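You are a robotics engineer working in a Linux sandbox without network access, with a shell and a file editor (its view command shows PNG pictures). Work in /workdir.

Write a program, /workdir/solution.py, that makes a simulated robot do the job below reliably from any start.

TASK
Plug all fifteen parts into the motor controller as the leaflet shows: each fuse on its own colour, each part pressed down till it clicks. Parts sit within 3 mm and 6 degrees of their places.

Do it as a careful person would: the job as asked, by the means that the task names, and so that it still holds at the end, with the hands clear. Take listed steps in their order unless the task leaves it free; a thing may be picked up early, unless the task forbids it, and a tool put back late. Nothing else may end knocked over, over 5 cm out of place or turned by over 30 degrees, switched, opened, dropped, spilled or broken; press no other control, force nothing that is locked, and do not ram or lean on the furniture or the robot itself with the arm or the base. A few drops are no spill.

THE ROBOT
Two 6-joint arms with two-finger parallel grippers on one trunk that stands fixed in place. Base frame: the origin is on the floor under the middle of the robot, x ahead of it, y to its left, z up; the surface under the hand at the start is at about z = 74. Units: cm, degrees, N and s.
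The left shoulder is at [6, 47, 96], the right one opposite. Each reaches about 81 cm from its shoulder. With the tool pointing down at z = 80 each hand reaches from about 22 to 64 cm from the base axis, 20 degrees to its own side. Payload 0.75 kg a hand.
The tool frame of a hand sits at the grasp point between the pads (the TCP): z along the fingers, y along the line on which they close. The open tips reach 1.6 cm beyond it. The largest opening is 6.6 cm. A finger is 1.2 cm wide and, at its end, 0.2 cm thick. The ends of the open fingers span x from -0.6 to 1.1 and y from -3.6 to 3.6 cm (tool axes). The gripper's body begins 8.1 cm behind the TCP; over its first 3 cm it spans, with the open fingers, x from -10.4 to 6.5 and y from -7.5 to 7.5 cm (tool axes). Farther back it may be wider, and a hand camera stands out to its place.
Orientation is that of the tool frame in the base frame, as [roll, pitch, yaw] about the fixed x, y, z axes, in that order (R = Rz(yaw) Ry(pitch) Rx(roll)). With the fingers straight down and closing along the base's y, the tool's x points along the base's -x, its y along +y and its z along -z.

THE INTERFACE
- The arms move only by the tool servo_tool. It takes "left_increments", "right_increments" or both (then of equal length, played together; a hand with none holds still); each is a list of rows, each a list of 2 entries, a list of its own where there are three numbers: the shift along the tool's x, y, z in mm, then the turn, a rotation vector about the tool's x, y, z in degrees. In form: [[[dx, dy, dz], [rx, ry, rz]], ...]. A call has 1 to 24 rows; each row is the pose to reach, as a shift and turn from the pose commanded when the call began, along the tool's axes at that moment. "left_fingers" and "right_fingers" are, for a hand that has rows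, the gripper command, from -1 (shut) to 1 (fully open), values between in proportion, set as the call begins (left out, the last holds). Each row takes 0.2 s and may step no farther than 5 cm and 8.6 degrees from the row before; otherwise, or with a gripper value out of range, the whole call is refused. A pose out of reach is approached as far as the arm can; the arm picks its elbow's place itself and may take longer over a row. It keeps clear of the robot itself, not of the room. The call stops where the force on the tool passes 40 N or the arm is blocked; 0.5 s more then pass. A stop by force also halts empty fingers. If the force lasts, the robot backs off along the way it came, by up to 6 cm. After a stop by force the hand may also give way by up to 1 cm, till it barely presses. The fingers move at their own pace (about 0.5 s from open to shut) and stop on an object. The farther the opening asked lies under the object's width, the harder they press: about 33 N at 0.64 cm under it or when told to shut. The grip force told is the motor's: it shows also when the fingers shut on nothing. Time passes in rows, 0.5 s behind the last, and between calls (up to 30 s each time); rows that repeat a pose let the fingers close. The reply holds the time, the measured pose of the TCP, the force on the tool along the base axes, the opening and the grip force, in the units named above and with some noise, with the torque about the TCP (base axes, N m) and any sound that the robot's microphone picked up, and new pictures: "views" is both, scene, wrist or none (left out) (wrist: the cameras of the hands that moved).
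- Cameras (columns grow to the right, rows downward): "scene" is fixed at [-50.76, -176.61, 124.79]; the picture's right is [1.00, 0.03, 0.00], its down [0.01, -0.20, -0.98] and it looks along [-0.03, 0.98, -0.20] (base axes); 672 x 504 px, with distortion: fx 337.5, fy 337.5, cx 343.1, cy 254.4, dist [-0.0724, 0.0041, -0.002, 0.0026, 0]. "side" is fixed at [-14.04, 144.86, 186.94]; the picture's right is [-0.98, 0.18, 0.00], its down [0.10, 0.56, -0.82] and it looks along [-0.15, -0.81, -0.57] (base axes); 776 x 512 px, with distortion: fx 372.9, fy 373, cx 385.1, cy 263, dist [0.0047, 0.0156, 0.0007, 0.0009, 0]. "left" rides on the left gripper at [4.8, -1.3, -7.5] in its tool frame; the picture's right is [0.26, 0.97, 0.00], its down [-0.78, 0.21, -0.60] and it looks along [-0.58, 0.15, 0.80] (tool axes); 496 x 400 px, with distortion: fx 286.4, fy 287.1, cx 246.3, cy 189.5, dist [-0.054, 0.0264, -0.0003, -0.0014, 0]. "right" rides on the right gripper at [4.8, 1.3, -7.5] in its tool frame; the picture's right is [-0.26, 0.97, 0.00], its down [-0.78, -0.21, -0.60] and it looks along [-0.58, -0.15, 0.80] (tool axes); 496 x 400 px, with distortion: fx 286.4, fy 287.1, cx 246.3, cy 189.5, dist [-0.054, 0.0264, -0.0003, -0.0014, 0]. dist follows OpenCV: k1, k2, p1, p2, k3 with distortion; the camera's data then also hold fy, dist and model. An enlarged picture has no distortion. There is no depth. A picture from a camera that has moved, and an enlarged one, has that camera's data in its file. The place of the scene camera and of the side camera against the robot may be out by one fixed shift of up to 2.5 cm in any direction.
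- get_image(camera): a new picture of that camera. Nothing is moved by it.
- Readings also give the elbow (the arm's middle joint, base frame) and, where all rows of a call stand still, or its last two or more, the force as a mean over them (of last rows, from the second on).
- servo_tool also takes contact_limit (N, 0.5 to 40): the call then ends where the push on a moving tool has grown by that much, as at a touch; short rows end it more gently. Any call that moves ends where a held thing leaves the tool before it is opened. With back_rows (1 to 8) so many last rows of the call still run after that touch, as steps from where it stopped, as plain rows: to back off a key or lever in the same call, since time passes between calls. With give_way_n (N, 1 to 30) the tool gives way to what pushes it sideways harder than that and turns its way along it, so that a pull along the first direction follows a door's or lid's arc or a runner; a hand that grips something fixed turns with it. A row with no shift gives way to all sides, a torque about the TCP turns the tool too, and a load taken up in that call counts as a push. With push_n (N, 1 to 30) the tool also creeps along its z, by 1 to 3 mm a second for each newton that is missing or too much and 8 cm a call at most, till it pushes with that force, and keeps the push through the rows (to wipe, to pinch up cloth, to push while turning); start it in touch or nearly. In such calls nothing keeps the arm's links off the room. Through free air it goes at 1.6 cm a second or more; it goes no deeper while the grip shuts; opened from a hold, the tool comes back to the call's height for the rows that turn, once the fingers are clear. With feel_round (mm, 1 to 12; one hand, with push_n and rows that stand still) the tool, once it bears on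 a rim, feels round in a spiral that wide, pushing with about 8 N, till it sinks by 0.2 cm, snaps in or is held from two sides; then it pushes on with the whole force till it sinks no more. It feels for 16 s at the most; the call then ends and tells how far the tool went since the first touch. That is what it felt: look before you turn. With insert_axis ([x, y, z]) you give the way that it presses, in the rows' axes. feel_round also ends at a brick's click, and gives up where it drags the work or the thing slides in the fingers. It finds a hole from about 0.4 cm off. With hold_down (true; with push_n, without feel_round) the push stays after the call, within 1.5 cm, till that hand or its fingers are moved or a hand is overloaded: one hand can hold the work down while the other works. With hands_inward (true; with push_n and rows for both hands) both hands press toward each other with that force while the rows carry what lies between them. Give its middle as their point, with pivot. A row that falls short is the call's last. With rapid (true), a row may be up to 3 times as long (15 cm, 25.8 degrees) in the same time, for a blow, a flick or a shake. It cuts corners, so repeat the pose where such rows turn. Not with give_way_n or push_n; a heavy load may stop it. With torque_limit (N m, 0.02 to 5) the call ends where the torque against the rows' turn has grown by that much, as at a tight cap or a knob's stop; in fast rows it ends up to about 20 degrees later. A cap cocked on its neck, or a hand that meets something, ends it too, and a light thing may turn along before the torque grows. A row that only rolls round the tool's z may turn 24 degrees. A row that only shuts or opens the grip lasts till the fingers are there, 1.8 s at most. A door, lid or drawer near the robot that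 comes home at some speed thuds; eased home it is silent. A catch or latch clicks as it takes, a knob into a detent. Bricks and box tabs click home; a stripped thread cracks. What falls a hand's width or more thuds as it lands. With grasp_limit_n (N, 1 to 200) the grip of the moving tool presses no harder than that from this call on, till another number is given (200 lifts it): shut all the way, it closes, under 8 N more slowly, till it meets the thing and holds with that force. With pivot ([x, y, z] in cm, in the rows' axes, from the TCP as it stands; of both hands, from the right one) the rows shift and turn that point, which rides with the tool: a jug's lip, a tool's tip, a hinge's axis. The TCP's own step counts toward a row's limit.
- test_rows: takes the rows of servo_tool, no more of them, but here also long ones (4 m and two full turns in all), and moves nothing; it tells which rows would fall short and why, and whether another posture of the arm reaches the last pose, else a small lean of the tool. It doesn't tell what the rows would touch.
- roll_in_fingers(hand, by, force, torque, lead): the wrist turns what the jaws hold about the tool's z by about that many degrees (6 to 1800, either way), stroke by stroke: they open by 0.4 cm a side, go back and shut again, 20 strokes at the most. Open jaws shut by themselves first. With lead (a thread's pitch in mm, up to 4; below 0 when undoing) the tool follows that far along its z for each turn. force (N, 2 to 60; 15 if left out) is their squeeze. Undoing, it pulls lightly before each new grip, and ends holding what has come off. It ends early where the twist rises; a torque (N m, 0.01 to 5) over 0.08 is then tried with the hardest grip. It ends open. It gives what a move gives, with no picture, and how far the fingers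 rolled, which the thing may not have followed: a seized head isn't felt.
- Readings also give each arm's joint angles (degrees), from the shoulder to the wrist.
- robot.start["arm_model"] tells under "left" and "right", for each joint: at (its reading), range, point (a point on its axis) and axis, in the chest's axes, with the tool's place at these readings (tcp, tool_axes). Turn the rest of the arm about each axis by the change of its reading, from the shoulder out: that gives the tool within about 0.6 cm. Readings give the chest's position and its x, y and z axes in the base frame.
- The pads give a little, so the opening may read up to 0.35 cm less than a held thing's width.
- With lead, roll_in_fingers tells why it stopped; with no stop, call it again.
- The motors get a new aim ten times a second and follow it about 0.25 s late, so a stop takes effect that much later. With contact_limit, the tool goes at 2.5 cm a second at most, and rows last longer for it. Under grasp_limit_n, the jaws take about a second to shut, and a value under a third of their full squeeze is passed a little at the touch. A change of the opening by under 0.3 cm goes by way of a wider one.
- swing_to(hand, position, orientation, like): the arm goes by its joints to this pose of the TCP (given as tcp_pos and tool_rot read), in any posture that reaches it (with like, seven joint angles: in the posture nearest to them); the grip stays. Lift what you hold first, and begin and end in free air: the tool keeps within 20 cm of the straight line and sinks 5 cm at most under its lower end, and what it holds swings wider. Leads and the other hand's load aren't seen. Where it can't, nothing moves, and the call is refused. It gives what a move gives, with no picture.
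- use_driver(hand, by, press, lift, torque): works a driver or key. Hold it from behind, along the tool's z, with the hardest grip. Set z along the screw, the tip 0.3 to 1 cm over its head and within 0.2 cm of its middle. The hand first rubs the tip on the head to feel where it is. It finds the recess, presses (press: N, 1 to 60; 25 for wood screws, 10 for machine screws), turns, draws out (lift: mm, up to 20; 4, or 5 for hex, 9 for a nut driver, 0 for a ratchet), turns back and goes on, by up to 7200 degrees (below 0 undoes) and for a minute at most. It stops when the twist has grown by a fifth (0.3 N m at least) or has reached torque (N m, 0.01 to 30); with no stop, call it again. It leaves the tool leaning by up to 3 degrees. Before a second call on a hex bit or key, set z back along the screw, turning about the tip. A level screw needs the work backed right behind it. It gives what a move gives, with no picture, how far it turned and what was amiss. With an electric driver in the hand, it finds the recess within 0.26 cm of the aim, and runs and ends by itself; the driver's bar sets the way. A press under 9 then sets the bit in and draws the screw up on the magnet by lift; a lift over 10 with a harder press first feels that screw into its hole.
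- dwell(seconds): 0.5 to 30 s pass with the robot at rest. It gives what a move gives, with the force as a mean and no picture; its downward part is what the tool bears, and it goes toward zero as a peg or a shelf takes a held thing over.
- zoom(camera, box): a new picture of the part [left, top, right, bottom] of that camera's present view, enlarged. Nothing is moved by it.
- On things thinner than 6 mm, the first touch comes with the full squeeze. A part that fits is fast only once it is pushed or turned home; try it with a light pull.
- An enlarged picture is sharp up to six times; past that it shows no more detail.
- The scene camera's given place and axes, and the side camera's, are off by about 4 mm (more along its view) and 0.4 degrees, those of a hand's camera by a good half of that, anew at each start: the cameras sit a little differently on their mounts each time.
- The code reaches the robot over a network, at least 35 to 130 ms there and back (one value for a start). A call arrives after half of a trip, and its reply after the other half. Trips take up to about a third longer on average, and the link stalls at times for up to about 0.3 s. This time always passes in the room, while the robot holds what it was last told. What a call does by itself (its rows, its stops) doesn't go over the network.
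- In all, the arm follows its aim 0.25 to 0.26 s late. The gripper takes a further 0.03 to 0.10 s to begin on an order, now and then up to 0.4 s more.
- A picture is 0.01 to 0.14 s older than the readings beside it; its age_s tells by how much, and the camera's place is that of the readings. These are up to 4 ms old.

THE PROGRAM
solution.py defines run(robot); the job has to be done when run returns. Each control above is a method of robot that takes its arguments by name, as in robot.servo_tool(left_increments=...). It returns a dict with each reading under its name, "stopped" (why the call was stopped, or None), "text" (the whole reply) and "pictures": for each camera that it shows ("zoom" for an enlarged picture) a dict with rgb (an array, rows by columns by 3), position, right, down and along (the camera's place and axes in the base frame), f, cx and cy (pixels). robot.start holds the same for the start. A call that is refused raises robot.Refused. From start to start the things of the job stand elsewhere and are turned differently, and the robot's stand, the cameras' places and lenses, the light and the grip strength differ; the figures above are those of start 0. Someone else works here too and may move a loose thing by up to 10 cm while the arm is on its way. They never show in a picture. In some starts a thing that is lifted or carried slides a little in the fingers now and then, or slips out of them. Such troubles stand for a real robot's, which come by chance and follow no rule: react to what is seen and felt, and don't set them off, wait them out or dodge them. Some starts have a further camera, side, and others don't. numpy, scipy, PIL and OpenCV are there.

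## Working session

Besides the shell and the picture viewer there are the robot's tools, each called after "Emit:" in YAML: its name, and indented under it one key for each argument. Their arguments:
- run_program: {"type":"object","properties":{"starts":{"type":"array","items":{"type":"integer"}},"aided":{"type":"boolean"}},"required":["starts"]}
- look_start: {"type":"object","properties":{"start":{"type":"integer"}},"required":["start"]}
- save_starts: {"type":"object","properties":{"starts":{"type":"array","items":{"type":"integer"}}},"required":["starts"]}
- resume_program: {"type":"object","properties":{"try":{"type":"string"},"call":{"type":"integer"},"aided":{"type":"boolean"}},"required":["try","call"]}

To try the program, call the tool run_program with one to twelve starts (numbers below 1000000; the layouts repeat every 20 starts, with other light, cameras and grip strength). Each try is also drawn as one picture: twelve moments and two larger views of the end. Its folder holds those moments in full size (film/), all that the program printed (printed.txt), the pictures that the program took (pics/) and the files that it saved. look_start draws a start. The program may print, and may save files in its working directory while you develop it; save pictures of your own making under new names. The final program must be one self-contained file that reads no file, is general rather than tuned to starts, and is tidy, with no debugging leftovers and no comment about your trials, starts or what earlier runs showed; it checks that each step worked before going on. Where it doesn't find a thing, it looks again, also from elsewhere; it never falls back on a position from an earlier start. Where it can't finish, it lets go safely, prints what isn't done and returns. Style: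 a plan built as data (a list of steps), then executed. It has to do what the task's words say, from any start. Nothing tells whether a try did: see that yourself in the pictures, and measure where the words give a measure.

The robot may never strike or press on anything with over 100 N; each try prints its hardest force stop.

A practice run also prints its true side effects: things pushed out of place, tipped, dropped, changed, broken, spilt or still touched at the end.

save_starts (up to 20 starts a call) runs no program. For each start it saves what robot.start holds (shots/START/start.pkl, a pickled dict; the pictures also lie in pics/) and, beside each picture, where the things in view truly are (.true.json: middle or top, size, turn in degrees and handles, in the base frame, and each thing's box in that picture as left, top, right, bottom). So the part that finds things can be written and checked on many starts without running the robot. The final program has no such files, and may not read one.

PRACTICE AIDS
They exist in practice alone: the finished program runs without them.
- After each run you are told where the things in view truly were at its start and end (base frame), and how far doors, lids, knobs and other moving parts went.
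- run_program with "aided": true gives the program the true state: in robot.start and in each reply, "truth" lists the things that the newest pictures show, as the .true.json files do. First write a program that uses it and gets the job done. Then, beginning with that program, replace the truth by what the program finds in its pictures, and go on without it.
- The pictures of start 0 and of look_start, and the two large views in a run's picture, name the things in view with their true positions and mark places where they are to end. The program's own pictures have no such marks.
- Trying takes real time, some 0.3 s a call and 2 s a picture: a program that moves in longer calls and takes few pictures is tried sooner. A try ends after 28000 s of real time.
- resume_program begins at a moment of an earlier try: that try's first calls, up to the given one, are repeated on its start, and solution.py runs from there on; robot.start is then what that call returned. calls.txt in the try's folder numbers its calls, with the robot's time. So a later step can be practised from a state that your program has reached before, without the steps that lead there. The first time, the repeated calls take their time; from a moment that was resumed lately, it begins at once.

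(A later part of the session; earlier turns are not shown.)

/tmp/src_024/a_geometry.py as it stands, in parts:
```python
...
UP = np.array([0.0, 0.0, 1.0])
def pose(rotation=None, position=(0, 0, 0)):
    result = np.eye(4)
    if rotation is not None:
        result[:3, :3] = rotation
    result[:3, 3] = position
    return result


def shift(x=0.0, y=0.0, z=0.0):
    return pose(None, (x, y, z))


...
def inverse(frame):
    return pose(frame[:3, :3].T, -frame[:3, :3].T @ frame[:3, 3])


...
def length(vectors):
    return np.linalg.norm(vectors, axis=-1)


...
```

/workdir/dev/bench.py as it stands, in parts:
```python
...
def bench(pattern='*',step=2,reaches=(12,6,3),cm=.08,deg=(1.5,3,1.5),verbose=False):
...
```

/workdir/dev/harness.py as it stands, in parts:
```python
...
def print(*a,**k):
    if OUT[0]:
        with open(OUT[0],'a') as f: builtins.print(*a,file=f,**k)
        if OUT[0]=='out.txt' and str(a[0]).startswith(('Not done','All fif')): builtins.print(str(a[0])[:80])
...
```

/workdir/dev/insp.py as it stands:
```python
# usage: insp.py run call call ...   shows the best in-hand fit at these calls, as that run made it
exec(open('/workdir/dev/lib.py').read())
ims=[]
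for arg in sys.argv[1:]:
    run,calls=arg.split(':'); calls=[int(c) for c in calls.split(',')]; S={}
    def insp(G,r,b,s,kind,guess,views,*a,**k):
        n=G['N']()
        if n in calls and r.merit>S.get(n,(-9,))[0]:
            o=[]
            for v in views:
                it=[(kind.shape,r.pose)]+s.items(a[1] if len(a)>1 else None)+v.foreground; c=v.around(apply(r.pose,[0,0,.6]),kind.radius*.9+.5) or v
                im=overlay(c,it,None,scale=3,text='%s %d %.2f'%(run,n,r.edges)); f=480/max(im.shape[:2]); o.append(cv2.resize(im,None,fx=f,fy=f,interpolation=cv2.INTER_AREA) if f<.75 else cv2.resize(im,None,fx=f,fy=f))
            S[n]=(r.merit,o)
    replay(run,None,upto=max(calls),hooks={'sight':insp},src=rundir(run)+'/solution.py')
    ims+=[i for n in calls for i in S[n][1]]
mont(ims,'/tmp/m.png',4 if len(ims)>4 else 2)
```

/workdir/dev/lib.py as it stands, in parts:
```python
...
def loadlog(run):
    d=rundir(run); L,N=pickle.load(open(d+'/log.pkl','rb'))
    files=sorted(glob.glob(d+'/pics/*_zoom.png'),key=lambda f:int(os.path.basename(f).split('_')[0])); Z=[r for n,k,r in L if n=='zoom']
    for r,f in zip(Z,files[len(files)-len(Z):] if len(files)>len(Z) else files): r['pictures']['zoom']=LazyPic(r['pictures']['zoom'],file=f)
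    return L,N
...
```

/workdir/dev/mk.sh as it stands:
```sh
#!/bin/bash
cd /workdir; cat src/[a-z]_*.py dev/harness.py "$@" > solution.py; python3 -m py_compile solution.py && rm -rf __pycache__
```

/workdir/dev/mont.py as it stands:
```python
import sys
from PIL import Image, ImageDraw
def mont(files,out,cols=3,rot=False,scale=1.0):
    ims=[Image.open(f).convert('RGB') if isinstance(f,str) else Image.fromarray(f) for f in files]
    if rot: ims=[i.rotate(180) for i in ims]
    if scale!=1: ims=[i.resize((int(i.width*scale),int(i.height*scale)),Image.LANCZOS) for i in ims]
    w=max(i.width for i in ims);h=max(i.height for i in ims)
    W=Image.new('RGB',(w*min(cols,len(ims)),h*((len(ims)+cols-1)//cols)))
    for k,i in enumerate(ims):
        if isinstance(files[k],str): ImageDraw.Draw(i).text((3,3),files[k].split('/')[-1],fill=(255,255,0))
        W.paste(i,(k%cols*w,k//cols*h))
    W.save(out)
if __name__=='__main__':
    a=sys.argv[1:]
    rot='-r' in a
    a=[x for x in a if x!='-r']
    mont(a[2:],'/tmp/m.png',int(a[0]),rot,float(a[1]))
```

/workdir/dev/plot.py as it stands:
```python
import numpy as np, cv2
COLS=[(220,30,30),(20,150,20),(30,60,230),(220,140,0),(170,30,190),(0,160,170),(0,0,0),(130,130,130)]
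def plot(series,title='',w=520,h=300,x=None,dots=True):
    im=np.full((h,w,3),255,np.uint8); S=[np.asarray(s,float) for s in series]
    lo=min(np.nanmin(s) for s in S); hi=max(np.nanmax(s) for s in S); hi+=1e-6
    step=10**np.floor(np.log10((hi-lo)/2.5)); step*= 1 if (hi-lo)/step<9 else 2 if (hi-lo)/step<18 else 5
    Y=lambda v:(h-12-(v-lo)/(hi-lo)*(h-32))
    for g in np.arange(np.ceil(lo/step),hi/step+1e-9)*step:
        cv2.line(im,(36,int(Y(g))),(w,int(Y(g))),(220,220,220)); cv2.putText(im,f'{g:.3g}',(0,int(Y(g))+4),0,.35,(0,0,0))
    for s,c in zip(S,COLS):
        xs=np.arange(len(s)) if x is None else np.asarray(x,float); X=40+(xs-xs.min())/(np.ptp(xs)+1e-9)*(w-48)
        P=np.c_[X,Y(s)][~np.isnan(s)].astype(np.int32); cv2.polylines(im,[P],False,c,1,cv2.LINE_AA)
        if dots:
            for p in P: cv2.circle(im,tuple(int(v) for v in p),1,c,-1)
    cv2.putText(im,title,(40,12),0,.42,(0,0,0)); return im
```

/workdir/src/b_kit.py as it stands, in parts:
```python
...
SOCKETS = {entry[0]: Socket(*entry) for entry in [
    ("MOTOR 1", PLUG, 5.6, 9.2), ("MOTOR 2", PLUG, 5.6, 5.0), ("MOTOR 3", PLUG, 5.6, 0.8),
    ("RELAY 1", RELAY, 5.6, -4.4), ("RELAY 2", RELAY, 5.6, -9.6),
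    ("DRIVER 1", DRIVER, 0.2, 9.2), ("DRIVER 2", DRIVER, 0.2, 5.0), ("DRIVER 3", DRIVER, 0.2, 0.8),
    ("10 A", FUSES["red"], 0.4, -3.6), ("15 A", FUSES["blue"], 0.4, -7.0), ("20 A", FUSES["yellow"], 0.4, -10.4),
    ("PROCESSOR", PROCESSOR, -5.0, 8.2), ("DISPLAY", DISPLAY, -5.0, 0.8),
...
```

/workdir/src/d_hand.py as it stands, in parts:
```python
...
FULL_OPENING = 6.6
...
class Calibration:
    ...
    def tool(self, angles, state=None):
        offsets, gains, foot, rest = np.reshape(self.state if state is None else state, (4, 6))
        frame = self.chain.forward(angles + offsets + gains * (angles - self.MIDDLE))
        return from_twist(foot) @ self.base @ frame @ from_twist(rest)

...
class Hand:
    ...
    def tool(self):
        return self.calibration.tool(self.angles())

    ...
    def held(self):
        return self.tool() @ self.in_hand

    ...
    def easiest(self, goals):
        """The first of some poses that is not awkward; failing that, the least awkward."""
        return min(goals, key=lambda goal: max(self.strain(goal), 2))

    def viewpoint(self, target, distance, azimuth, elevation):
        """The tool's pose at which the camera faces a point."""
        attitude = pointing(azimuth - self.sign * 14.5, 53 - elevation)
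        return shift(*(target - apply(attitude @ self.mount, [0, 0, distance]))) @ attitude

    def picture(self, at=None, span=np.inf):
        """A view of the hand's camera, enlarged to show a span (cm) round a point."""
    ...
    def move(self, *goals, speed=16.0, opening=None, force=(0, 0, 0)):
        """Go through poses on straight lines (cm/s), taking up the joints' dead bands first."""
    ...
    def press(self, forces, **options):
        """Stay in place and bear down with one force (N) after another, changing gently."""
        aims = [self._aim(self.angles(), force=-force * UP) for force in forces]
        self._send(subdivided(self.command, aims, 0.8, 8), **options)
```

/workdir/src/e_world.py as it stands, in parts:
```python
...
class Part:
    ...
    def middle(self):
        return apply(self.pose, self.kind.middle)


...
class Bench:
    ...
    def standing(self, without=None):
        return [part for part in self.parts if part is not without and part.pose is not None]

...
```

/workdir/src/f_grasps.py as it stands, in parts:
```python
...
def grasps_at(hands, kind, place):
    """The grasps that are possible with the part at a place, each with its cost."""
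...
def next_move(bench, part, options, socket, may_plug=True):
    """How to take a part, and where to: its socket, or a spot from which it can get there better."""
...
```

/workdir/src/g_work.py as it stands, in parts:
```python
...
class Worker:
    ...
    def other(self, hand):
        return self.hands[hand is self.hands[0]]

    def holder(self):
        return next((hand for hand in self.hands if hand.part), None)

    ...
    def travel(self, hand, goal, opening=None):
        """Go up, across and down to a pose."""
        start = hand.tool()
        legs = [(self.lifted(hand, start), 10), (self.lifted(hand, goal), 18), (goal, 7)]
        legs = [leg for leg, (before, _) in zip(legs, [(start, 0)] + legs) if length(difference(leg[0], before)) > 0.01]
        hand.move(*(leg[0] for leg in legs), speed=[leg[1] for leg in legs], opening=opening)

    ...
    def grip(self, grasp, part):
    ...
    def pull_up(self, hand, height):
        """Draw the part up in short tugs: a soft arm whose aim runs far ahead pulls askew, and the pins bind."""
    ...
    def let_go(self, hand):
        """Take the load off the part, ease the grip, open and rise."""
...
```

Emit:
resume_program:
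  try: "026_start17"
  call: 70

```text
start 17: the program ran to its end; ended at 93 s after 8 calls; force stops 0; side effects: ctl driver1 is still touched; picture: runs/027_start17/film.png
truly, at the start (base frame, cm): processor module middle [49.0, -24.3, 76.1], turned -90.0 degrees; display module middle [63.0, 24.5, 76.2], turned -90.0 degrees; driver module middle [56.0, 26.9, 76.4], turned -90.0 degrees; driver module middle [56.0, 21.6, 76.4], turned -90.0 degrees; driver module middle [56.0, 16.3, 76.4], turned -90.0 degrees; terminal plug middle [63.0, -17.3, 76.5], turned -90.0 degrees; terminal plug middle [63.0, -22.6, 76.5], turned -90.0 degrees; terminal plug middle [63.0, -27.9, 76.5], turned -90.0 degrees; plug-in relay middle [49.0, 25.0, 77.3], turned -90.0 degrees; plug-in relay middle [49.0, 17.5, 77.3], turned -90.0 degrees; red fuse middle [56.0, -22.6, 76.2], turned -90.0 degrees; blue fuse middle [56.0, -27.9, 76.2], turned -90.0 degrees; yellow fuse middle [56.0, -17.3, 76.2], turned -90.0 degrees; encoder knob middle [63.0, 17.0, 76.8], turned -90.0 degrees; encoder knob middle [49.0, -17.3, 76.8], turned -90.0 degrees; controller main board middle [55.0, -0.5, 76.7], turned -90.0 degrees
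truly, at the end (base frame, cm): processor module middle [49.0, -24.3, 76.1], turned -90.0 degrees; display module middle [62.9, 24.5, 76.2], turned -90.0 degrees; driver module middle [55.1, 8.7, 77.8], turned -90.0 degrees; driver module middle [55.8, 21.2, 76.6], turned -91.0 degrees; driver module middle [55.9, 16.3, 76.4], turned -90.0 degrees; terminal plug middle [63.0, -17.3, 76.5], turned -90.0 degrees; terminal plug middle [63.0, -22.6, 76.5], turned -90.0 degrees; terminal plug middle [63.0, -27.9, 76.5], turned -90.0 degrees; plug-in relay middle [48.9, 25.0, 77.3], turned -90.0 degrees; plug-in relay middle [48.9, 17.5, 77.3], turned -90.0 degrees; red fuse middle [56.0, -22.6, 76.2], turned -90.0 degrees; yellow fuse middle [56.0, -17.3, 76.2], turned -90.0 degrees; encoder knob middle [62.9, 17.0, 76.8], turned -90.0 degrees; encoder knob middle [49.0, -17.3, 76.8], turned -90.0 degrees; small black lid middle [58.5, 35.6, 75.8], turned -90.0 degrees; small black lid middle [46.8, 35.4, 75.8], turned -90.0 degrees
^
  File "solution.py", line 1870, in go
    w.pull_up(w.holder(),0.9); w.bring(w.holder(),shift(z=.8)@SOCKETS['DRIVER 2'].seat)
    ~~~~~~~~~^^^^^^^^^^^^^^^^
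  File "solution.py", line 1545, in pull_up
    raise Trouble(f"the {hand.part.kind.name} is stuck")
<run_path>.Trouble: the driver is stuck

calls 9 real 26 cpu 0 clicks 0
```

```bash
cd /workdir && cat runs/027_start17/out.txt | head -12 | cut -c1-230; python3 dev/insp.py 026/17:66,68; ls runs/027_start17/film
```

```text
1   move l [ 0.67 21.87  2.07] miss [-0.02 -0.   -0.1  -0.08  0.35  0.08] F [5.4, -2.4, -17.1] op 1.12 23.8 held [ 1.07 21.83 -1.19 -0.54 -0.72 -0.05]
2   move l [ 0.66 21.86  2.09] miss [-0.01 -0.01 -0.08  0.11  0.29 -0.05] F [7.1, -4.2, -16.9] op 1.12 24.1 held [ 1.04 21.83 -1.18 -0.43 -0.44 -0.1 ]
3   move l [ 0.65 21.84  2.11] miss [-0.01 -0.02 -0.08  0.02  0.26  0.01] F [5.3, -3.6, -18.0] op 1.12 24.0 held [ 1.01 21.81 -1.16 -0.41 -0.17 -0.09]
4   move l [ 0.66 21.83  2.13] miss [ 0.01 -0.01 -0.08  0.09  0.1  -0.07] F [4.2, -0.8, -17.8] op 1.12 24.3 held [ 1.02 21.8  -1.14 -0.32 -0.07 -0.16]
5   move l [ 0.64 21.8   2.14] miss [-0.01 -0.03 -0.09  0.1   0.24 -0.07] F [3.5, -0.6, -20.3] op 1.12 24.1 held [ 0.99 21.78 -1.13 -0.22  0.17 -0.23]
6   move l [ 0.57 21.81  2.13] miss [-0.07  0.01 -0.11  0.21  0.33 -0.02] F [9.1, -6.4, -21.2] op 1.12 24.4 held [ 0.9  21.8  -1.14 -0.01  0.5  -0.25]
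7   move l [ 0.58 21.82  2.14] miss [ 0.01  0.01 -0.09  0.08  0.15 -0.17] F [9.8, -6.5, -24.1] op 1.12 24.3 held [ 0.9  21.82 -1.13  0.07  0.66 -0.41]
8   move l [ 0.55 21.81  2.15] miss [-0.03 -0.01 -0.09  0.08  0.24 -0.08] F [8.9, -5.7, -23.4] op 1.12 23.8 held [ 0.86 21.81 -1.12  0.15  0.9  -0.5 ]
Traceback (most recent call last):
  File "solution.py", line 1848, in run
    try: experiment(Spy(robot))
         ~~~~~~~~~~^^^^^^^^^^^^
026/17 end
00_0s.png
01_6s.png
02_20s.png
03_27s.png
04_34s.png
05_47s.png
06_53s.png
07_65s.png
08_70s.png
09_77s.png
10_89s.png
11_93s.png
```

View /tmp/m.png

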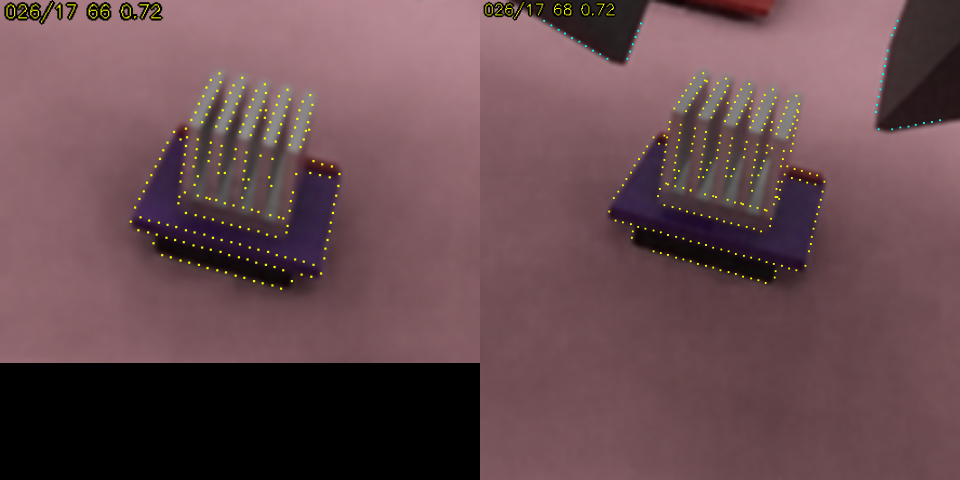

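```bash
cd /workdir && cat dev/insp.py; grep -h "'opening': 0" runs/02[456]*/out.txt | grep "op 1\.1" | cut -c1-150
```

```text
# usage: insp.py run call call ...   shows the best in-hand fit at these calls, as that run made it
exec(open('/workdir/dev/lib.py').read())
ims=[]
for arg in sys.argv[1:]:
    run,calls=arg.split(':'); calls=[int(c) for c in calls.split(',')]; S={}
    def insp(G,r,b,s,kind,guess,views,*a,**k):
        n=G['N']()
        if n in calls and r.merit>S.get(n,(-9,))[0]:
            o=[]
            for v in views:
                it=[(kind.shape,r.pose)]+s.items(a[1] if len(a)>1 else None)+v.foreground; c=v.around(apply(r.pose,[0,0,.6]),kind.radius*.9+.5) or v
                im=overlay(c,it,None,scale=3,text='%s %d %.2f'%(run,n,r.edges)); f=480/max(im.shape[:2]); o.append(cv2.resize(im,None,fx=f,fy=f,interpolation=cv2.INTER_AREA) if f<.75 else cv2.resize(im,None,fx=f,fy=f))
            S[n]=(r.merit,o)
    replay(run,None,upto=max(calls),hooks={'sight':insp},src=rundir(run)+'/solution.py')
    ims+=[i for n in calls for i in S[n][1]]
mont(ims,'/tmp/m.png',4 if len(ims)>4 else 2)
37   press l 1.5 {'opening': 0, 'grasp_limit_n': 200} went [ 0.01  0.06 -0.01  0.29 -0.02 -0.16] F [7.0, -2.6, -1.2] op 1.12 24.2
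70   press l 1.5 {'opening': 0, 'grasp_limit_n': 200} went [-0.04 -0.15  0.07 -0.04 -0.13 -0.27] F [-1.7, 0.8, 0.4] op 1.12 24.2
106   press l 1.5 {'opening': 0, 'grasp_limit_n': 200} went [-0.02  0.01 -0.02  0.15 -0.13  0.06] F [5.5, -4.0, -0.3] op 1.1 25.8
106   press l 1.5 {'opening': 0, 'grasp_limit_n': 200} went [ 0.02  0.   -0.01  0.07 -0.08 -0.17] F [4.5, -4.0, -0.7] op 1.1 32.8
```

```bash
cd /workdir && cat > dev/r1.py <<'EOF'
def go(w):
    h=w.holder(); p=h.part; o=w.other(h); at=h.held()[:3,3]+[0,0,.8]
    w.travel(o,o.easiest([o.viewpoint(at,d,68,28-(d-25)/2) for d in range(25,40)]),FULL_OPENING)
    def pics(): h.picture(at,5); o.picture(at,6)
    pics()
    h.move(shift(z=.1)@h.tool(),speed=.3,force=5*UP); pics()
    h.press([2,2]); w.let_go(h); pics()
    m=next_move(w.bench,p,grasps_at(w.hands,p.kind,p.pose),SOCKETS['DRIVER 2'])
    w.stand_aside=lambda h:0
    w.grip(m.grasp,p); pics(); w.pull_up(h,.9); pics()
EOF
python3 dev/mkresume.py 026/17 70 dev/r1.py
```

```text
(no output)
```

Emit:
resume_program:
  try: "026_start17"
  call: 70

```text
start 17: the program ran to its end; ended at 110 s after 29 calls; force stops 0; side effects: ctl driver1 is still touched; picture: runs/028_start17/film.png
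truly, at the start (base frame, cm): processor module middle [49.0, -24.3, 76.1], turned -90.0 degrees; display module middle [63.0, 24.5, 76.2], turned -90.0 degrees; driver module middle [56.0, 26.9, 76.4], turned -90.0 degrees; driver module middle [56.0, 21.6, 76.4], turned -90.0 degrees; driver module middle [56.0, 16.3, 76.4], turned -90.0 degrees; terminal plug middle [63.0, -17.3, 76.5], turned -90.0 degrees; terminal plug middle [63.0, -22.6, 76.5], turned -90.0 degrees; terminal plug middle [63.0, -27.9, 76.5], turned -90.0 degrees; plug-in relay middle [49.0, 25.0, 77.3], turned -90.0 degrees; plug-in relay middle [49.0, 17.5, 77.3], turned -90.0 degrees; red fuse middle [56.0, -22.6, 76.2], turned -90.0 degrees; blue fuse middle [56.0, -27.9, 76.2], turned -90.0 degrees; yellow fuse middle [56.0, -17.3, 76.2], turned -90.0 degrees; encoder knob middle [63.0, 17.0, 76.8], turned -90.0 degrees; encoder knob middle [49.0, -17.3, 76.8], turned -90.0 degrees; controller main board middle [55.0, -0.5, 76.7], turned -90.0 degrees
truly, at the end (base frame, cm): processor module middle [49.0, -24.3, 76.1], turned -90.0 degrees; display module middle [62.8, 24.5, 76.2], turned -90.0 degrees; driver module middle [55.1, 8.7, 77.8], turned -90.0 degrees; driver module middle [55.7, 21.3, 76.6], turned -91.0 degrees; driver module middle [55.9, 16.3, 76.4], turned -90.0 degrees; terminal plug middle [62.9, -17.3, 76.5], turned -90.0 degrees; terminal plug middle [63.0, -22.6, 76.5], turned -90.0 degrees; terminal plug middle [63.0, -27.9, 76.5], turned -90.0 degrees; plug-in relay middle [48.8, 25.0, 77.3], turned -90.0 degrees; plug-in relay middle [48.9, 17.5, 77.3], turned -90.0 degrees; encoder knob middle [62.9, 17.0, 76.8], turned -90.0 degrees; encoder knob middle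 [48.9, -17.3, 76.8], turned -90.0 degrees; controller main board middle [54.9, -0.5, 76.7], turned -90.0 degrees; controller kit board middle [55.9, -0.5, 75.0], turned -90.0 degrees; small black lid middle [58.5, 35.6, 75.8], turned -90.0 degrees; small black lid middle [46.8, 35.4, 75.8], turned -90.0 degrees
^^^^^^^^^^^^^^^^^
  File "solution.py", line 1878, in go
    w.grip(m.grasp,p); pics(); w.pull_up(h,.9); pics()
                               ~~~~~~~~~^^^^^^
  File "solution.py", line 1545, in pull_up
    raise Trouble(f"the {hand.part.kind.name} is stuck")
<run_path>.Trouble: the driver is stuck

calls 30 real 62 cpu 1 clicks 0
```

```bash
cd /workdir && grep -v '^ ' runs/028_start17/out.txt | head -34 | cut -c1-200; cat > dev/pics.py <<'EOF'
# usage: pics.py run/start call call ...  (montage of the zooms at these calls, upright)
exec(open('/workdir/dev/lib.py').read())
L,_=loadlog(sys.argv[1]); calls=[int(c) for c in sys.argv[2:]] or [i for i,l in enumerate(L) if l[0]=='zoom']; ims=[]
for c in calls:
    im=np.ascontiguousarray((255*(L[c][2]['pictures']['zoom']['rgb']/255)**.75).astype(np.uint8)[::-1,::-1]); cv2.putText(im,'%s %d'%(sys.argv[1],c),(4,16),0,.55,(255,255,0),1); ims.append(im)
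mont(ims,'/tmp/m.png',4 if len(ims)>6 else 3 if len(ims)>4 else 2)
EOF
python3 dev/pics.py 028/17
```

```text
1   move r [-5.39  1.52  9.24] miss [-0.09  0.04  0.09 -0.05 -0.14  0.36] F [-14.6, -13.2, 0.2] op 6.59 0.0
4   move l [ 0.67 21.85  2.08] miss [-0.01 -0.02 -0.1   0.11  0.05  0.02] F [5.5, -3.0, -16.6] op 1.12 24.3 held [ 1.08 21.83 -1.18 -0.28 -0.97 -0.17]
7   press l 2 {} went [ 0.   -0.02  0.03  0.06 -0.12 -0.18] F [1.5, -1.9, 1.5] op 1.12 23.9 held [ 1.09 21.81 -1.16 -0.22 -1.09 -0.36]
8   press l -2 {} went [ 0.01 -0.01  0.01  0.04  0.15  0.02] F [0.2, -1.1, -3.6] op 1.12 23.9 held [ 1.09 21.8  -1.15 -0.18 -0.94 -0.33]
9   press l -2 {'grasp_limit_n': 1} went [ 0.02 -0.    0.01  0.18  0.13 -0.22] F [-2.4, 0.5, -2.2] op 1.19 3.0 held [ 1.11 21.81 -1.14 -0.01 -0.81 -0.55]
10   press l -2 {'opening': 2.79} went [-0.05 -0.02  0.   -0.05  0.08  0.04] F [-1.0, 0.5, -4.2] op 2.81 0.2
11   move l [ 0.67 21.85  4.56] miss [ 0.01  0.05 -0.07  0.3   0.18 -0.14] F [4.3, -2.5, -8.8] op 2.81 0.2
13 == DRIVER 2 t 94 l 0 40 [ 1. 22.] -> seat [0. 0. 0.] c3
14   move l [ 0.73 21.87  4.76] miss [ 0.04  0.05  0.12 -0.06  0.06 -0.03] F [1.4, -1.3, 4.4] op 2.81 0.0
15   reg l 0.91 51 [-0.02  0.02 -0.03  0.08  0.01  0.03] 
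15   sight driver 0.68 0.9 293 at [ 1.05 21.78 -1.13 -0.87 -1.24 -0.43] by [-0.06 -0.03  0.01 -0.87 -0.43  0.12]
16   move l [ 0.62 21.78  3.03] miss [ 0.02 -0.06  0.08 -0.03 -0.01 -0.11] F [2.4, -2.6, 4.4] op 2.81 0.1
17   reg l 0.94 32 [ 0.01 -0.03  0.06  0.21  0.03 -0.09] 
17   sight driver 0.69 0.8 325 at [ 1.03 21.74 -1.11 -1.77 -1.67 -0.69] by [-0.01 -0.04  0.02 -0.89 -0.43 -0.27]
18   move l [ 0.61 21.79  2.31] miss [ 0.05 -0.06  0.14  0.17  0.11  0.03] F [1.1, -1.4, 3.7] op 2.81 0.0
19   press l 1.5 {'opening': 0, 'grasp_limit_n': 200} went [-0.01  0.02 -0.03  0.02  0.01  0.02] F [-0.7, 0.6, -1.7] op 1.12 24.2
22   move l [ 0.59 21.81  2.28] miss [-0.01 -0.   -0.1   0.06  0.3  -0.08] F [7.1, -4.5, -18.2] op 1.12 24.3 held [ 1.   21.71 -1.11 -1.71 -1.37 -0.77]
23   move l [ 0.6  21.83  2.3 ] miss [ 0.01  0.02 -0.08  0.14  0.37 -0.09] F [4.2, -1.4, -16.8] op 1.12 23.6 held [ 0.98 21.73 -1.09 -1.57 -1.   -0.86]
24   move l [ 0.58 21.82  2.31] miss [-0.02 -0.01 -0.09  0.11  0.2  -0.07] F [6.3, -3.0, -17.4] op 1.12 24.0 held [ 0.96 21.73 -1.08 -1.47 -0.79 -0.92]
25   move l [ 0.57 21.82  2.32] miss [-0.01 -0.   -0.09  0.18  0.14 -0.02] F [6.0, -2.6, -18.2] op 1.12 24.2 held [ 0.94 21.74 -1.08 -1.29 -0.65 -0.94]
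26   move l [ 0.52 21.82  2.33] miss [-0.05 -0.   -0.08  0.2   0.32 -0.02] F [3.2, -1.0, -20.3] op 1.12 24.1 held [ 0.87 21.75 -1.06 -1.09 -0.33 -0.96]
27   move l [ 0.48 21.78  2.34] miss [-0.04 -0.04 -0.09  0.3   0.24 -0.01] F [0.2, 1.9, -17.9] op 1.12 24.6 held [ 0.82 21.73 -1.05 -0.79 -0.09 -0.96]
28   move l [ 0.47 21.78  2.35] miss [-0.01  0.   -0.09  0.23  0.32 -0.2 ] F [6.0, -2.8, -22.9] op 1.12 23.7 held [ 0.79 21.74 -1.05 -0.57  0.24 -1.16]
29   move l [ 0.47 21.77  2.36] miss [-0.   -0.01 -0.08  0.07  0.27 -0.18] F [8.0, -4.7, -22.3] op 1.12 23.8 held [ 0.77 21.73 -1.04 -0.5   0.51 -1.34]
Traceback (most recent call last):
<run_path>.Trouble: the driver is stuck
```

View /tmp/m.png

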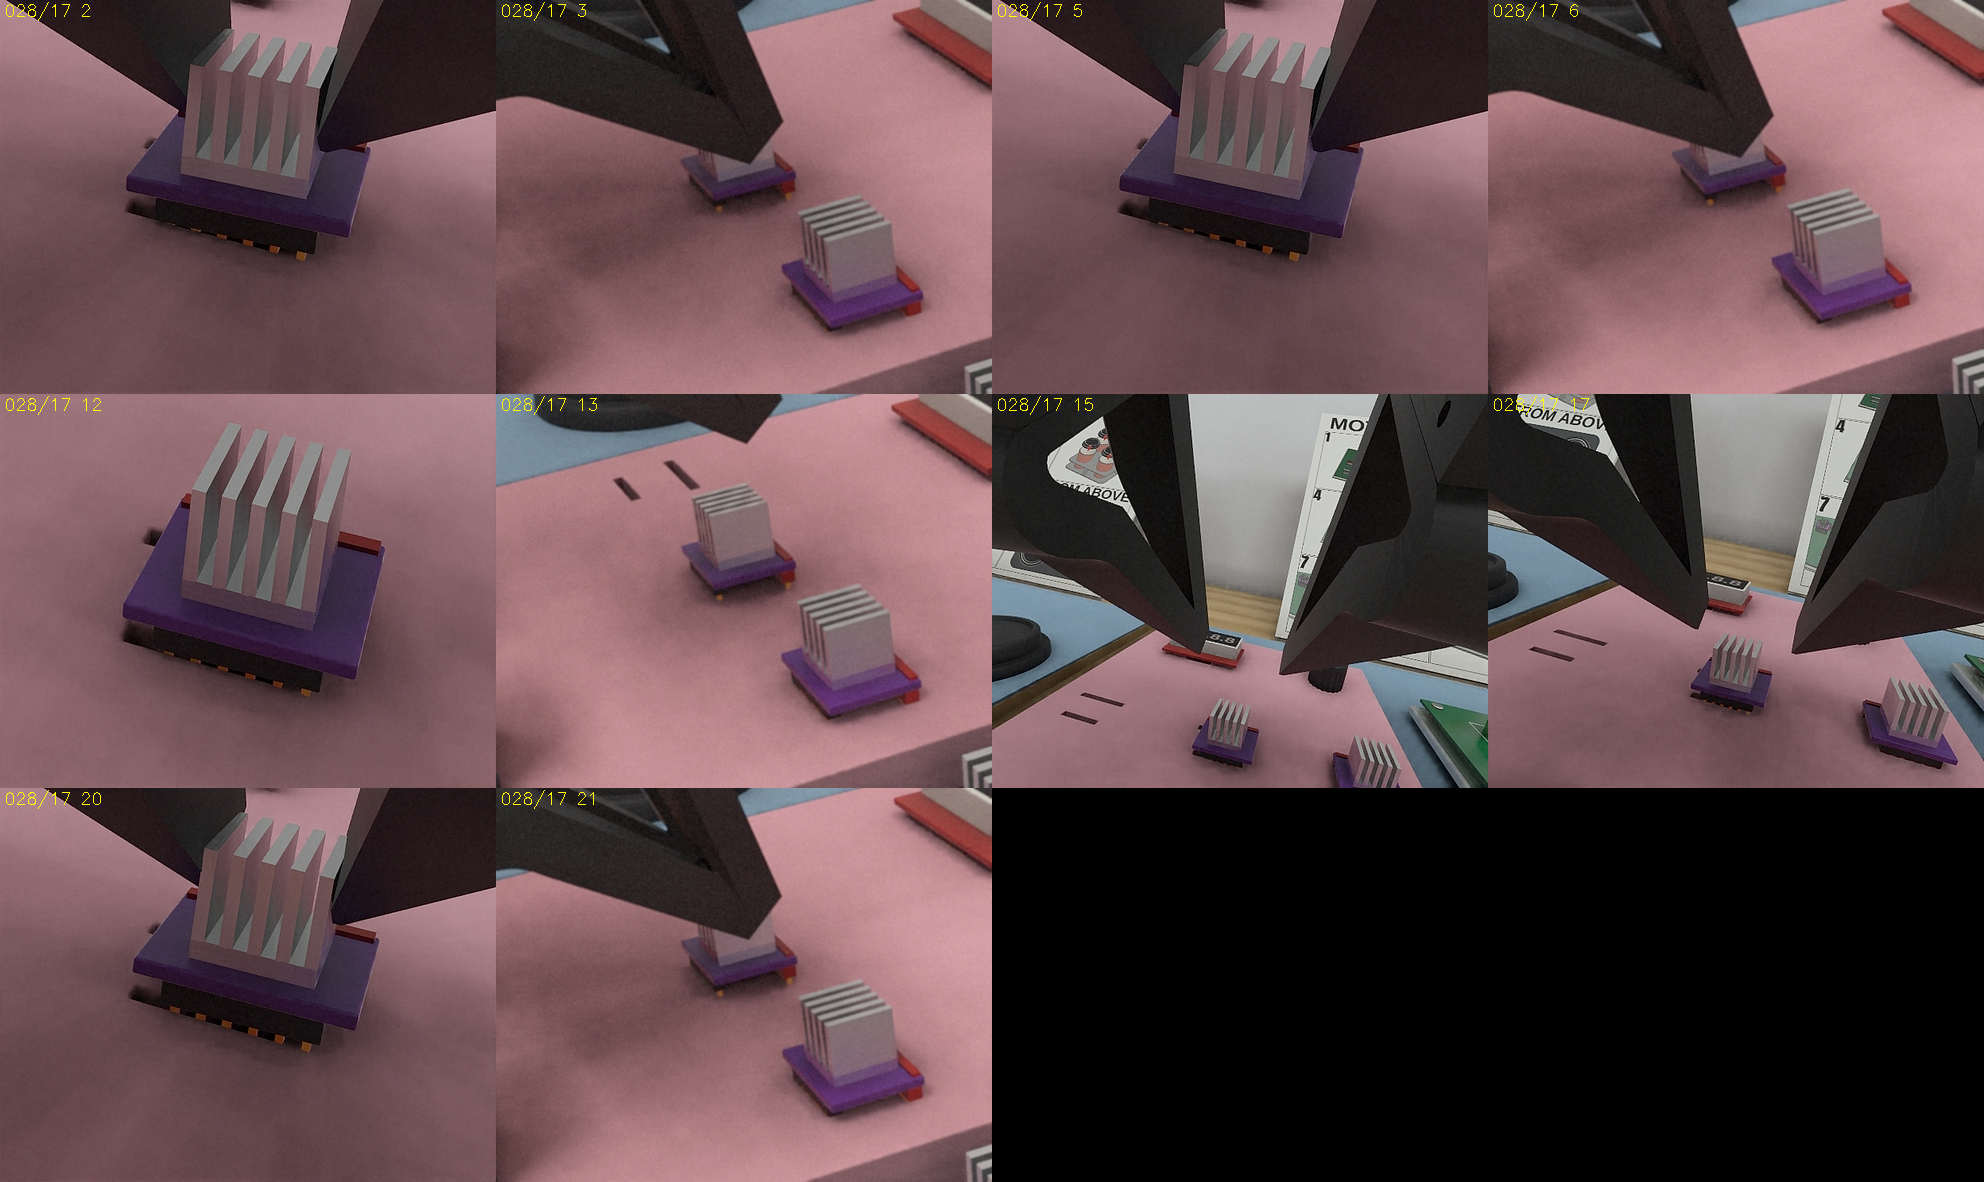

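```bash
cd /workdir && cat > dev/r1.py <<'EOF'
def go(w):
    h=w.holder(); p=h.part; at=h.held()[:3,3]+[0,0,.8]; y=h.tool()[:3,1]; z0=h.tool()[2,3]
    for f in (0,2,4,6,8):
        h.move(shift(*(.25*y+.1*UP))@h.tool(),speed=.5,force=f*y+2*UP); h.picture(at,5)
        if h.tool()[2,3]>z0+.3: break
    w.pull_up(h,.9)
EOF
python3 dev/mkresume.py 026/17 70 dev/r1.py; grep -h -B1 "'opening': 0" runs/02[456]*/out.txt | grep -v '^--' | sed -E 's/ +/ /g; s/\[ /[/g' | awk '/move/{split($0,a,"miss \\["); split(a[2],m," "); my=m[2]} /press/{split($0,a,"went \\["); split(a[2],m," "); printf "%s:%s/%s ", $(NF-1), my, m[2]}'
```

```text
2.0:0.14/-0.12 1.99:-0.04/-0.08 1.99:0.04/-0. 1.99:-0.11/-0.04 2.0:0.06/-0.05 2.28:-0.1/0.1 2.62:0.03/-0.03 2.59:0.07/-0.05 2.62:-0.08/0.09 2.59:-0.03/-0.01 2.59:-0.02/-0.04 2.59:-0.02/0.01 2.59:-0.07/-0.03 2.6:-0.02/-0.1 2.0:-0.05/-0. 2.0:0.02/0.04 2.0:0.12/-0.12 2.0:0.09/-0.11 2.0:0.14/-0.1 2.26:0.02/0. 2.63:0.07/-0.09 2.59:0.01/0.06 2.63:0.01/0.01 2.59:0.01/0.13 1.96:0.01/-0.01 2.0:0.01/0.04 1.99:-0.01/0.01 1.99:-0.13/-0.02 1.99:0.07/-0.03 1.99:-0./-0.04 2.28:0.07/-0.01 2.6:0.04/-0.02 2.58:0.02/0.05 2.6:-0.19/0.09 2.58:-0.11/0.07 2.58:0.08/-0. 2.58:0.04/0. 2.58:-0.06/0.02 2.58:0.02/-0.02 1.98:0.02/-0.01 1.98:-0.1/0.05 1.98:0.06/-0.03 1.98:0./0. 1.98:0.25/-0.2 2.26:-0.01/-0.04 2.6:0.06/-0.07 2.58:0.06/-0.06 2.58:0.1/-0.08 2.58:-0.03/-0.02 2.58:-0.07/0.11 2.58:0.02/-0.02 2.58:0.02/0.01 2.58:-0.08/0.03 2.02:0.01/0.01 2.27:-0.1/0.03 2.02:0.11/-0.08 2.02:-0.03/-0.05 2.02:0.07/-0.05 2.27:0.09/-0. 2.27:0.06/-0.02 2.59:0.01/0. 2.59:-0.05/0.01 2.59:0.08/-0.04 2.59:0.08/-0.04 2.02:-0.05/-0.03 2.02:-0.07/0.24 1.98:0.02/0. 2.0:0.06/-0.12 2.28:-0.09/0.04 2.0:0.01/-0.01 2.0:0.08/-0.04 2.35:-0.02/0. 2.62:0.07/-0.1 2.6:-0.11/0.07 2.6:0.07/-0.11 2.6:0.03/-0.03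 1.98:-0.03/-0. 2.0:-0.04/0.16 1.99:0.14/-0.14 1.99:0.02/0.05 1.99:0.09/-0.08 1.99:-0.03/0.02 2.3:0.04/0.01 2.61:-0.01/-0.03 2.57:0.09/-0.02 2.61:0.06/-0.08 2.57:0.01/-0.11 1.99:-0.05/0.21 1.99:0./-0. 1.98:0.05/-0.01 1.98:0.08/-0.02 2.0:-0.02/0.03 1.98:0.06/-0. 2.3:-0.01/0.05 2.61:0.1/-0.04 2.57:0.05/-0.03 2.59:-0.04/-0. 2.57:-0.01/-0.03 1.98:-0.19/0.16 1.98:0.05/0.12 2.0:0.08/0.04 1.98:0./0.08 1.98:0.11/-0.06 1.12:-0.14/0.06 1.12:-0.1/-0.15 1.08:-0.01/0.03 1.08:0.05/-0.05 1.1:0./0.01 1.08:-0./0. 4.78:-0.02/0.05 4.78:0.1/-0.01 4.49:0.01/-0.01 0.41:0.04/-0.05 0.41:-0.02/0.03 0.41:-0.03/-0.07 1.89:-0./-0.01 1.89:0.06/-0.01 1.09:-0.03/0. 1.09:0.03/-0.02 1.09:-0.1/0.07 4.76:-0.04/0.15 4.8:-0.05/0.13 4.49:-0.08/0.01 0.39:-0.07/0. 0.43:-0.01/-0. 0.39:0./-0.01 1.87:0.02/0.05 1.87:-0.11/0.01 1.08:0.09/-0.09 1.08:0.07/-0.07 1.1:0.01/0. 1.08:-0.02/-0.05 4.77:-0.09/0.13 4.79:-0.02/-0.01 4.46:0.04/-0.05 0.41:0.12/-0.02 0.4:0.02/0.02 0.4:0.09/-0.01 1.85:0./-0. 1.87:-0./-0.03 
```

Emit:
resume_program:
  try: "026_start17"
  call: 70

```text
start 17: the program ran to its end; ended at 101 s after 18 calls; force stops 0; side effects: ctl driver1 is still touched; picture: runs/029_start17/film.png
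truly, at the start (base frame, cm): processor module middle [49.0, -24.3, 76.1], turned -90.0 degrees; display module middle [63.0, 24.5, 76.2], turned -90.0 degrees; driver module middle [56.0, 26.9, 76.4], turned -90.0 degrees; driver module middle [56.0, 21.6, 76.4], turned -90.0 degrees; driver module middle [56.0, 16.3, 76.4], turned -90.0 degrees; terminal plug middle [63.0, -17.3, 76.5], turned -90.0 degrees; terminal plug middle [63.0, -22.6, 76.5], turned -90.0 degrees; terminal plug middle [63.0, -27.9, 76.5], turned -90.0 degrees; plug-in relay middle [49.0, 25.0, 77.3], turned -90.0 degrees; plug-in relay middle [49.0, 17.5, 77.3], turned -90.0 degrees; red fuse middle [56.0, -22.6, 76.2], turned -90.0 degrees; blue fuse middle [56.0, -27.9, 76.2], turned -90.0 degrees; yellow fuse middle [56.0, -17.3, 76.2], turned -90.0 degrees; encoder knob middle [63.0, 17.0, 76.8], turned -90.0 degrees; encoder knob middle [49.0, -17.3, 76.8], turned -90.0 degrees; controller main board middle [55.0, -0.5, 76.7], turned -90.0 degrees
truly, at the end (base frame, cm): processor module middle [48.9, -24.2, 76.1], turned -90.0 degrees; display module middle [62.7, 24.6, 76.2], turned -90.0 degrees; driver module middle [55.0, 8.8, 77.8], turned -90.0 degrees; driver module middle [55.7, 21.3, 76.6], turned -91.0 degrees; driver module middle [55.8, 16.3, 76.4], turned -90.0 degrees; terminal plug middle [62.9, -17.2, 76.5], turned -90.0 degrees; terminal plug middle [62.9, -22.5, 76.5], turned -90.0 degrees; terminal plug middle [63.0, -27.8, 76.5], turned -90.0 degrees; plug-in relay middle [48.7, 25.0, 77.3], turned -90.0 degrees; plug-in relay middle [48.8, 17.5, 77.3], turned -90.0 degrees; red fuse middle [55.9, -22.6, 76.2], turned -90.0 degrees; blue fuse middle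 [56.0, -27.9, 76.2], turned -90.0 degrees; yellow fuse middle [55.9, -17.3, 76.2], turned -90.0 degrees; encoder knob middle [62.8, 17.1, 76.8], turned -90.0 degrees; encoder knob middle [48.9, -17.3, 76.8], turned -90.0 degrees; small black lid middle [58.5, 35.6, 75.8], turned -90.0 degrees
ment(robot): go(restored(robot))
                           ~~^^^^^^^^^^^^^^^^^
  File "solution.py", line 1874, in go
    w.pull_up(h,.9)
    ~~~~~~~~~^^^^^^
  File "solution.py", line 1545, in pull_up
    raise Trouble(f"the {hand.part.kind.name} is stuck")
<run_path>.Trouble: the driver is stuck

calls 19 real 63 cpu 1 clicks 0
```

```bash
cd /workdir && grep -v '^ ' runs/029_start17/out.txt | head -14 | cut -c1-200; python3 dev/pics.py 029/17
```

```text
1   move l [ 0.66 21.88  2.07] miss [-0.03 -0.25 -0.1  -0.13 -0.07 -0.2 ] F [14.3, -10.4, -13.6] op 1.12 23.8 held [ 1.08 21.83 -1.19 -0.6  -1.15 -0.33]
3   move l [ 0.66 21.88  2.07] miss [-0.   -0.25 -0.09 -0.08  0.03 -0.15] F [16.3, -12.1, -15.0] op 1.12 23.6 held [ 1.08 21.83 -1.19 -0.68 -1.11 -0.48]
5   move l [ 0.65 21.87  2.1 ] miss [-0.01 -0.25 -0.07  0.05  0.1  -0.19] F [13.2, -9.7, -16.1] op 1.12 23.5 held [ 1.07 21.83 -1.16 -0.62 -1.01 -0.67]
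7   move l [ 0.63 21.88  2.1 ] miss [-0.02 -0.24 -0.09 -0.15  0.07  0.03] F [14.0, -10.1, -15.5] op 1.12 23.9 held [ 1.04 21.83 -1.16 -0.77 -0.95 -0.64]
9   move l [ 0.61 21.86  2.09] miss [-0.02 -0.27 -0.11  0.01  0.03 -0.13] F [17.1, -14.5, -15.8] op 1.12 24.5 held [ 1.02 21.81 -1.17 -0.76 -0.92 -0.77]
11   move l [ 0.57 21.86  2.1 ] miss [-0.04 -0.   -0.09  0.03  0.2   0.08] F [8.1, -3.6, -17.3] op 1.12 23.3 held [ 0.97 21.81 -1.16 -0.74 -0.72 -0.69]
12   move l [ 0.55 21.89  2.12] miss [-0.02  0.03 -0.09  0.13  0.28 -0.01] F [8.9, -3.6, -18.8] op 1.12 23.7 held [ 0.93 21.84 -1.15 -0.61 -0.45 -0.69]
13   move l [ 0.54 21.88  2.13] miss [-0.01 -0.01 -0.08 -0.08  0.1   0.07] F [9.6, -5.5, -18.3] op 1.12 24.5 held [ 0.91 21.83 -1.13 -0.69 -0.35 -0.62]
14   move l [ 0.52 21.87  2.14] miss [-0.02 -0.01 -0.09  0.12  0.19 -0.06] F [9.9, -6.0, -19.0] op 1.12 24.2 held [ 0.89 21.83 -1.13 -0.57 -0.16 -0.68]
15   move l [ 0.53 21.88  2.16] miss [ 0.01  0.01 -0.09  0.09  0.27  0.05] F [7.5, -2.9, -20.6] op 1.12 23.8 held [ 0.88 21.84 -1.11 -0.49  0.11 -0.63]
16   move l [ 0.46 21.88  2.17] miss [-0.07  0.   -0.08  0.23  0.19 -0.03] F [12.6, -8.3, -21.3] op 1.12 24.3 held [ 0.8  21.85 -1.1  -0.26  0.3  -0.66]
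17   move l [ 0.45 21.89  2.19] miss [-0.02  0.01 -0.08 -0.09  0.1  -0.03] F [10.0, -4.0, -23.7] op 1.12 24.0 held [ 0.78 21.86 -1.08 -0.35  0.4  -0.69]
18   move l [ 0.41 21.87  2.23] miss [-0.04 -0.02 -0.06  0.15  0.34 -0.05] F [2.1, 0.2, -21.1] op 1.12 24.1 held [ 0.73 21.85 -1.05 -0.2   0.74 -0.74]
Traceback (most recent call last):
```

View /tmp/m.png

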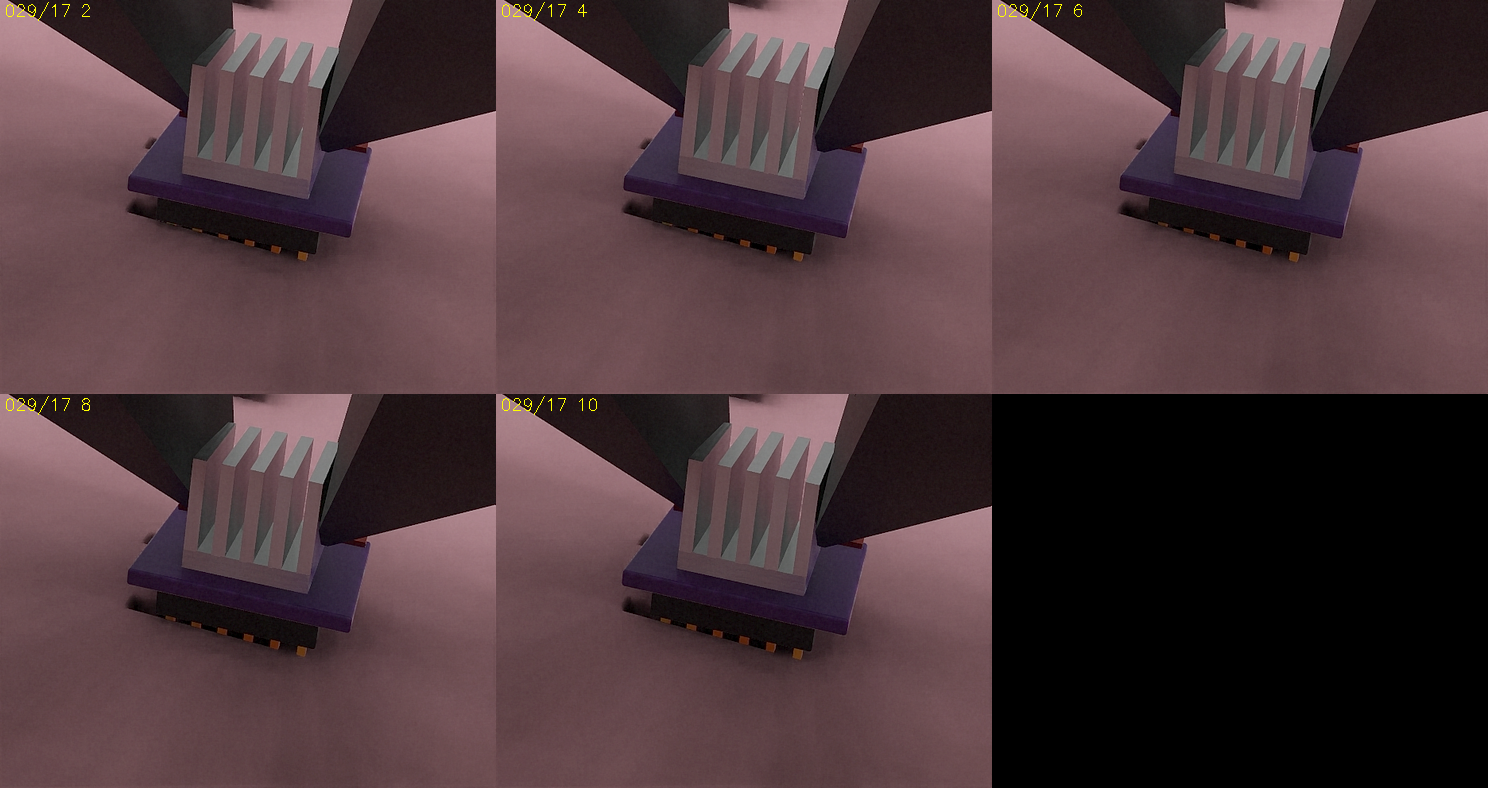

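```bash
cd /workdir && cat > dev/r1.py <<'EOF'
def go(w):
    h=w.hands[0]; p=min(w.bench.standing(),key=lambda p:length(p.middle()-h.tool()[:3,3])); at=p.pose[:3,3]+[0,0,.8]; T=h.tool()
    for dx,dy in ((0,None),(0,-.08),(0,.28),(.1,-.15),(-.1,.35),(0,-.2),(0,.1)):
        if dy is not None:
            h.press([0]*2,grasp_limit_n=1); h.press([0]*2,opening=2.8); h.move(shift(dx,dy,1)@T,shift(dx,dy)@T,speed=4)
        h.press([1.5]*3,opening=0,grasp_limit_n=4); print('t',w.link.readings['t'])
        h.press([1.5]*2); print('t',w.link.readings['t'])
        h.press([1.5]*2,grasp_limit_n=200); h.picture(at,5); print('t',w.link.readings['t'])
    h.part,h.in_hand=p,inverse(h.tool())@p.pose
    w.pull_up(h,.9)
EOF
python3 dev/mkresume.py 026/17 69 dev/r1.py
```

```text
end
```

Emit:
resume_program:
  try: "026_start17"
  call: 69

```text
start 17: the program ran to its end; ended at 133 s after 49 calls; force stops 0; side effects: ctl driver1 is still touched; picture: runs/030_start17/film.png
truly, at the start (base frame, cm): processor module middle [49.0, -24.3, 76.1], turned -90.0 degrees; display module middle [63.0, 24.5, 76.2], turned -90.0 degrees; driver module middle [56.0, 26.9, 76.4], turned -90.0 degrees; driver module middle [56.0, 21.6, 76.4], turned -90.0 degrees; driver module middle [56.0, 16.3, 76.4], turned -90.0 degrees; terminal plug middle [63.0, -17.3, 76.5], turned -90.0 degrees; terminal plug middle [63.0, -22.6, 76.5], turned -90.0 degrees; terminal plug middle [63.0, -27.9, 76.5], turned -90.0 degrees; plug-in relay middle [49.0, 25.0, 77.3], turned -90.0 degrees; plug-in relay middle [49.0, 17.5, 77.3], turned -90.0 degrees; red fuse middle [56.0, -22.6, 76.2], turned -90.0 degrees; blue fuse middle [56.0, -27.9, 76.2], turned -90.0 degrees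; yellow fuse middle [56.0, -17.3, 76.2], turned -90.0 degrees; encoder knob middle [63.0, 17.0, 76.8], turned -90.0 degrees; encoder knob middle [49.0, -17.3, 76.8], turned -90.0 degrees; controller main board middle [55.0, -0.5, 76.7], turned -90.0 degrees
truly, at the end (base frame, cm): processor module middle [49.0, -24.3, 76.1], turned -90.0 degrees; display module middle [63.0, 24.5, 76.2], turned -90.0 degrees; driver module middle [55.2, 8.7, 77.8], turned -90.0 degrees; driver module middle [56.4, 21.2, 78.0], turned -90.0 degrees; driver module middle [56.0, 16.3, 76.4], turned -90.0 degrees; terminal plug middle [63.0, -17.3, 76.5], turned -90.0 degrees; terminal plug middle [63.0, -22.6, 76.5], turned -90.0 degrees; terminal plug middle [63.0, -27.9, 76.5], turned -90.0 degrees; plug-in relay middle [49.0, 25.0, 77.3], turned -90.0 degrees; plug-in relay middle [49.0, 17.5, 77.3], turned -90.0 degrees; red fuse middle [56.0, -22.6, 76.2], turned -90.0 degrees; blue fuse middle [56.0, -27.9, 76.2], turned -90.0 degrees; yellow fuse middle [56.0, -17.3, 76.2], turned -90.0 degrees; encoder knob middle [63.0, 17.0, 76.8], turned -90.0 degrees; encoder knob middle [49.0, -17.3, 76.8], turned -90.0 degrees; small black lid middle [58.5, 35.6, 75.8], turned -90.0 degrees
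calls 50 real 91 cpu 1 clicks 0
```

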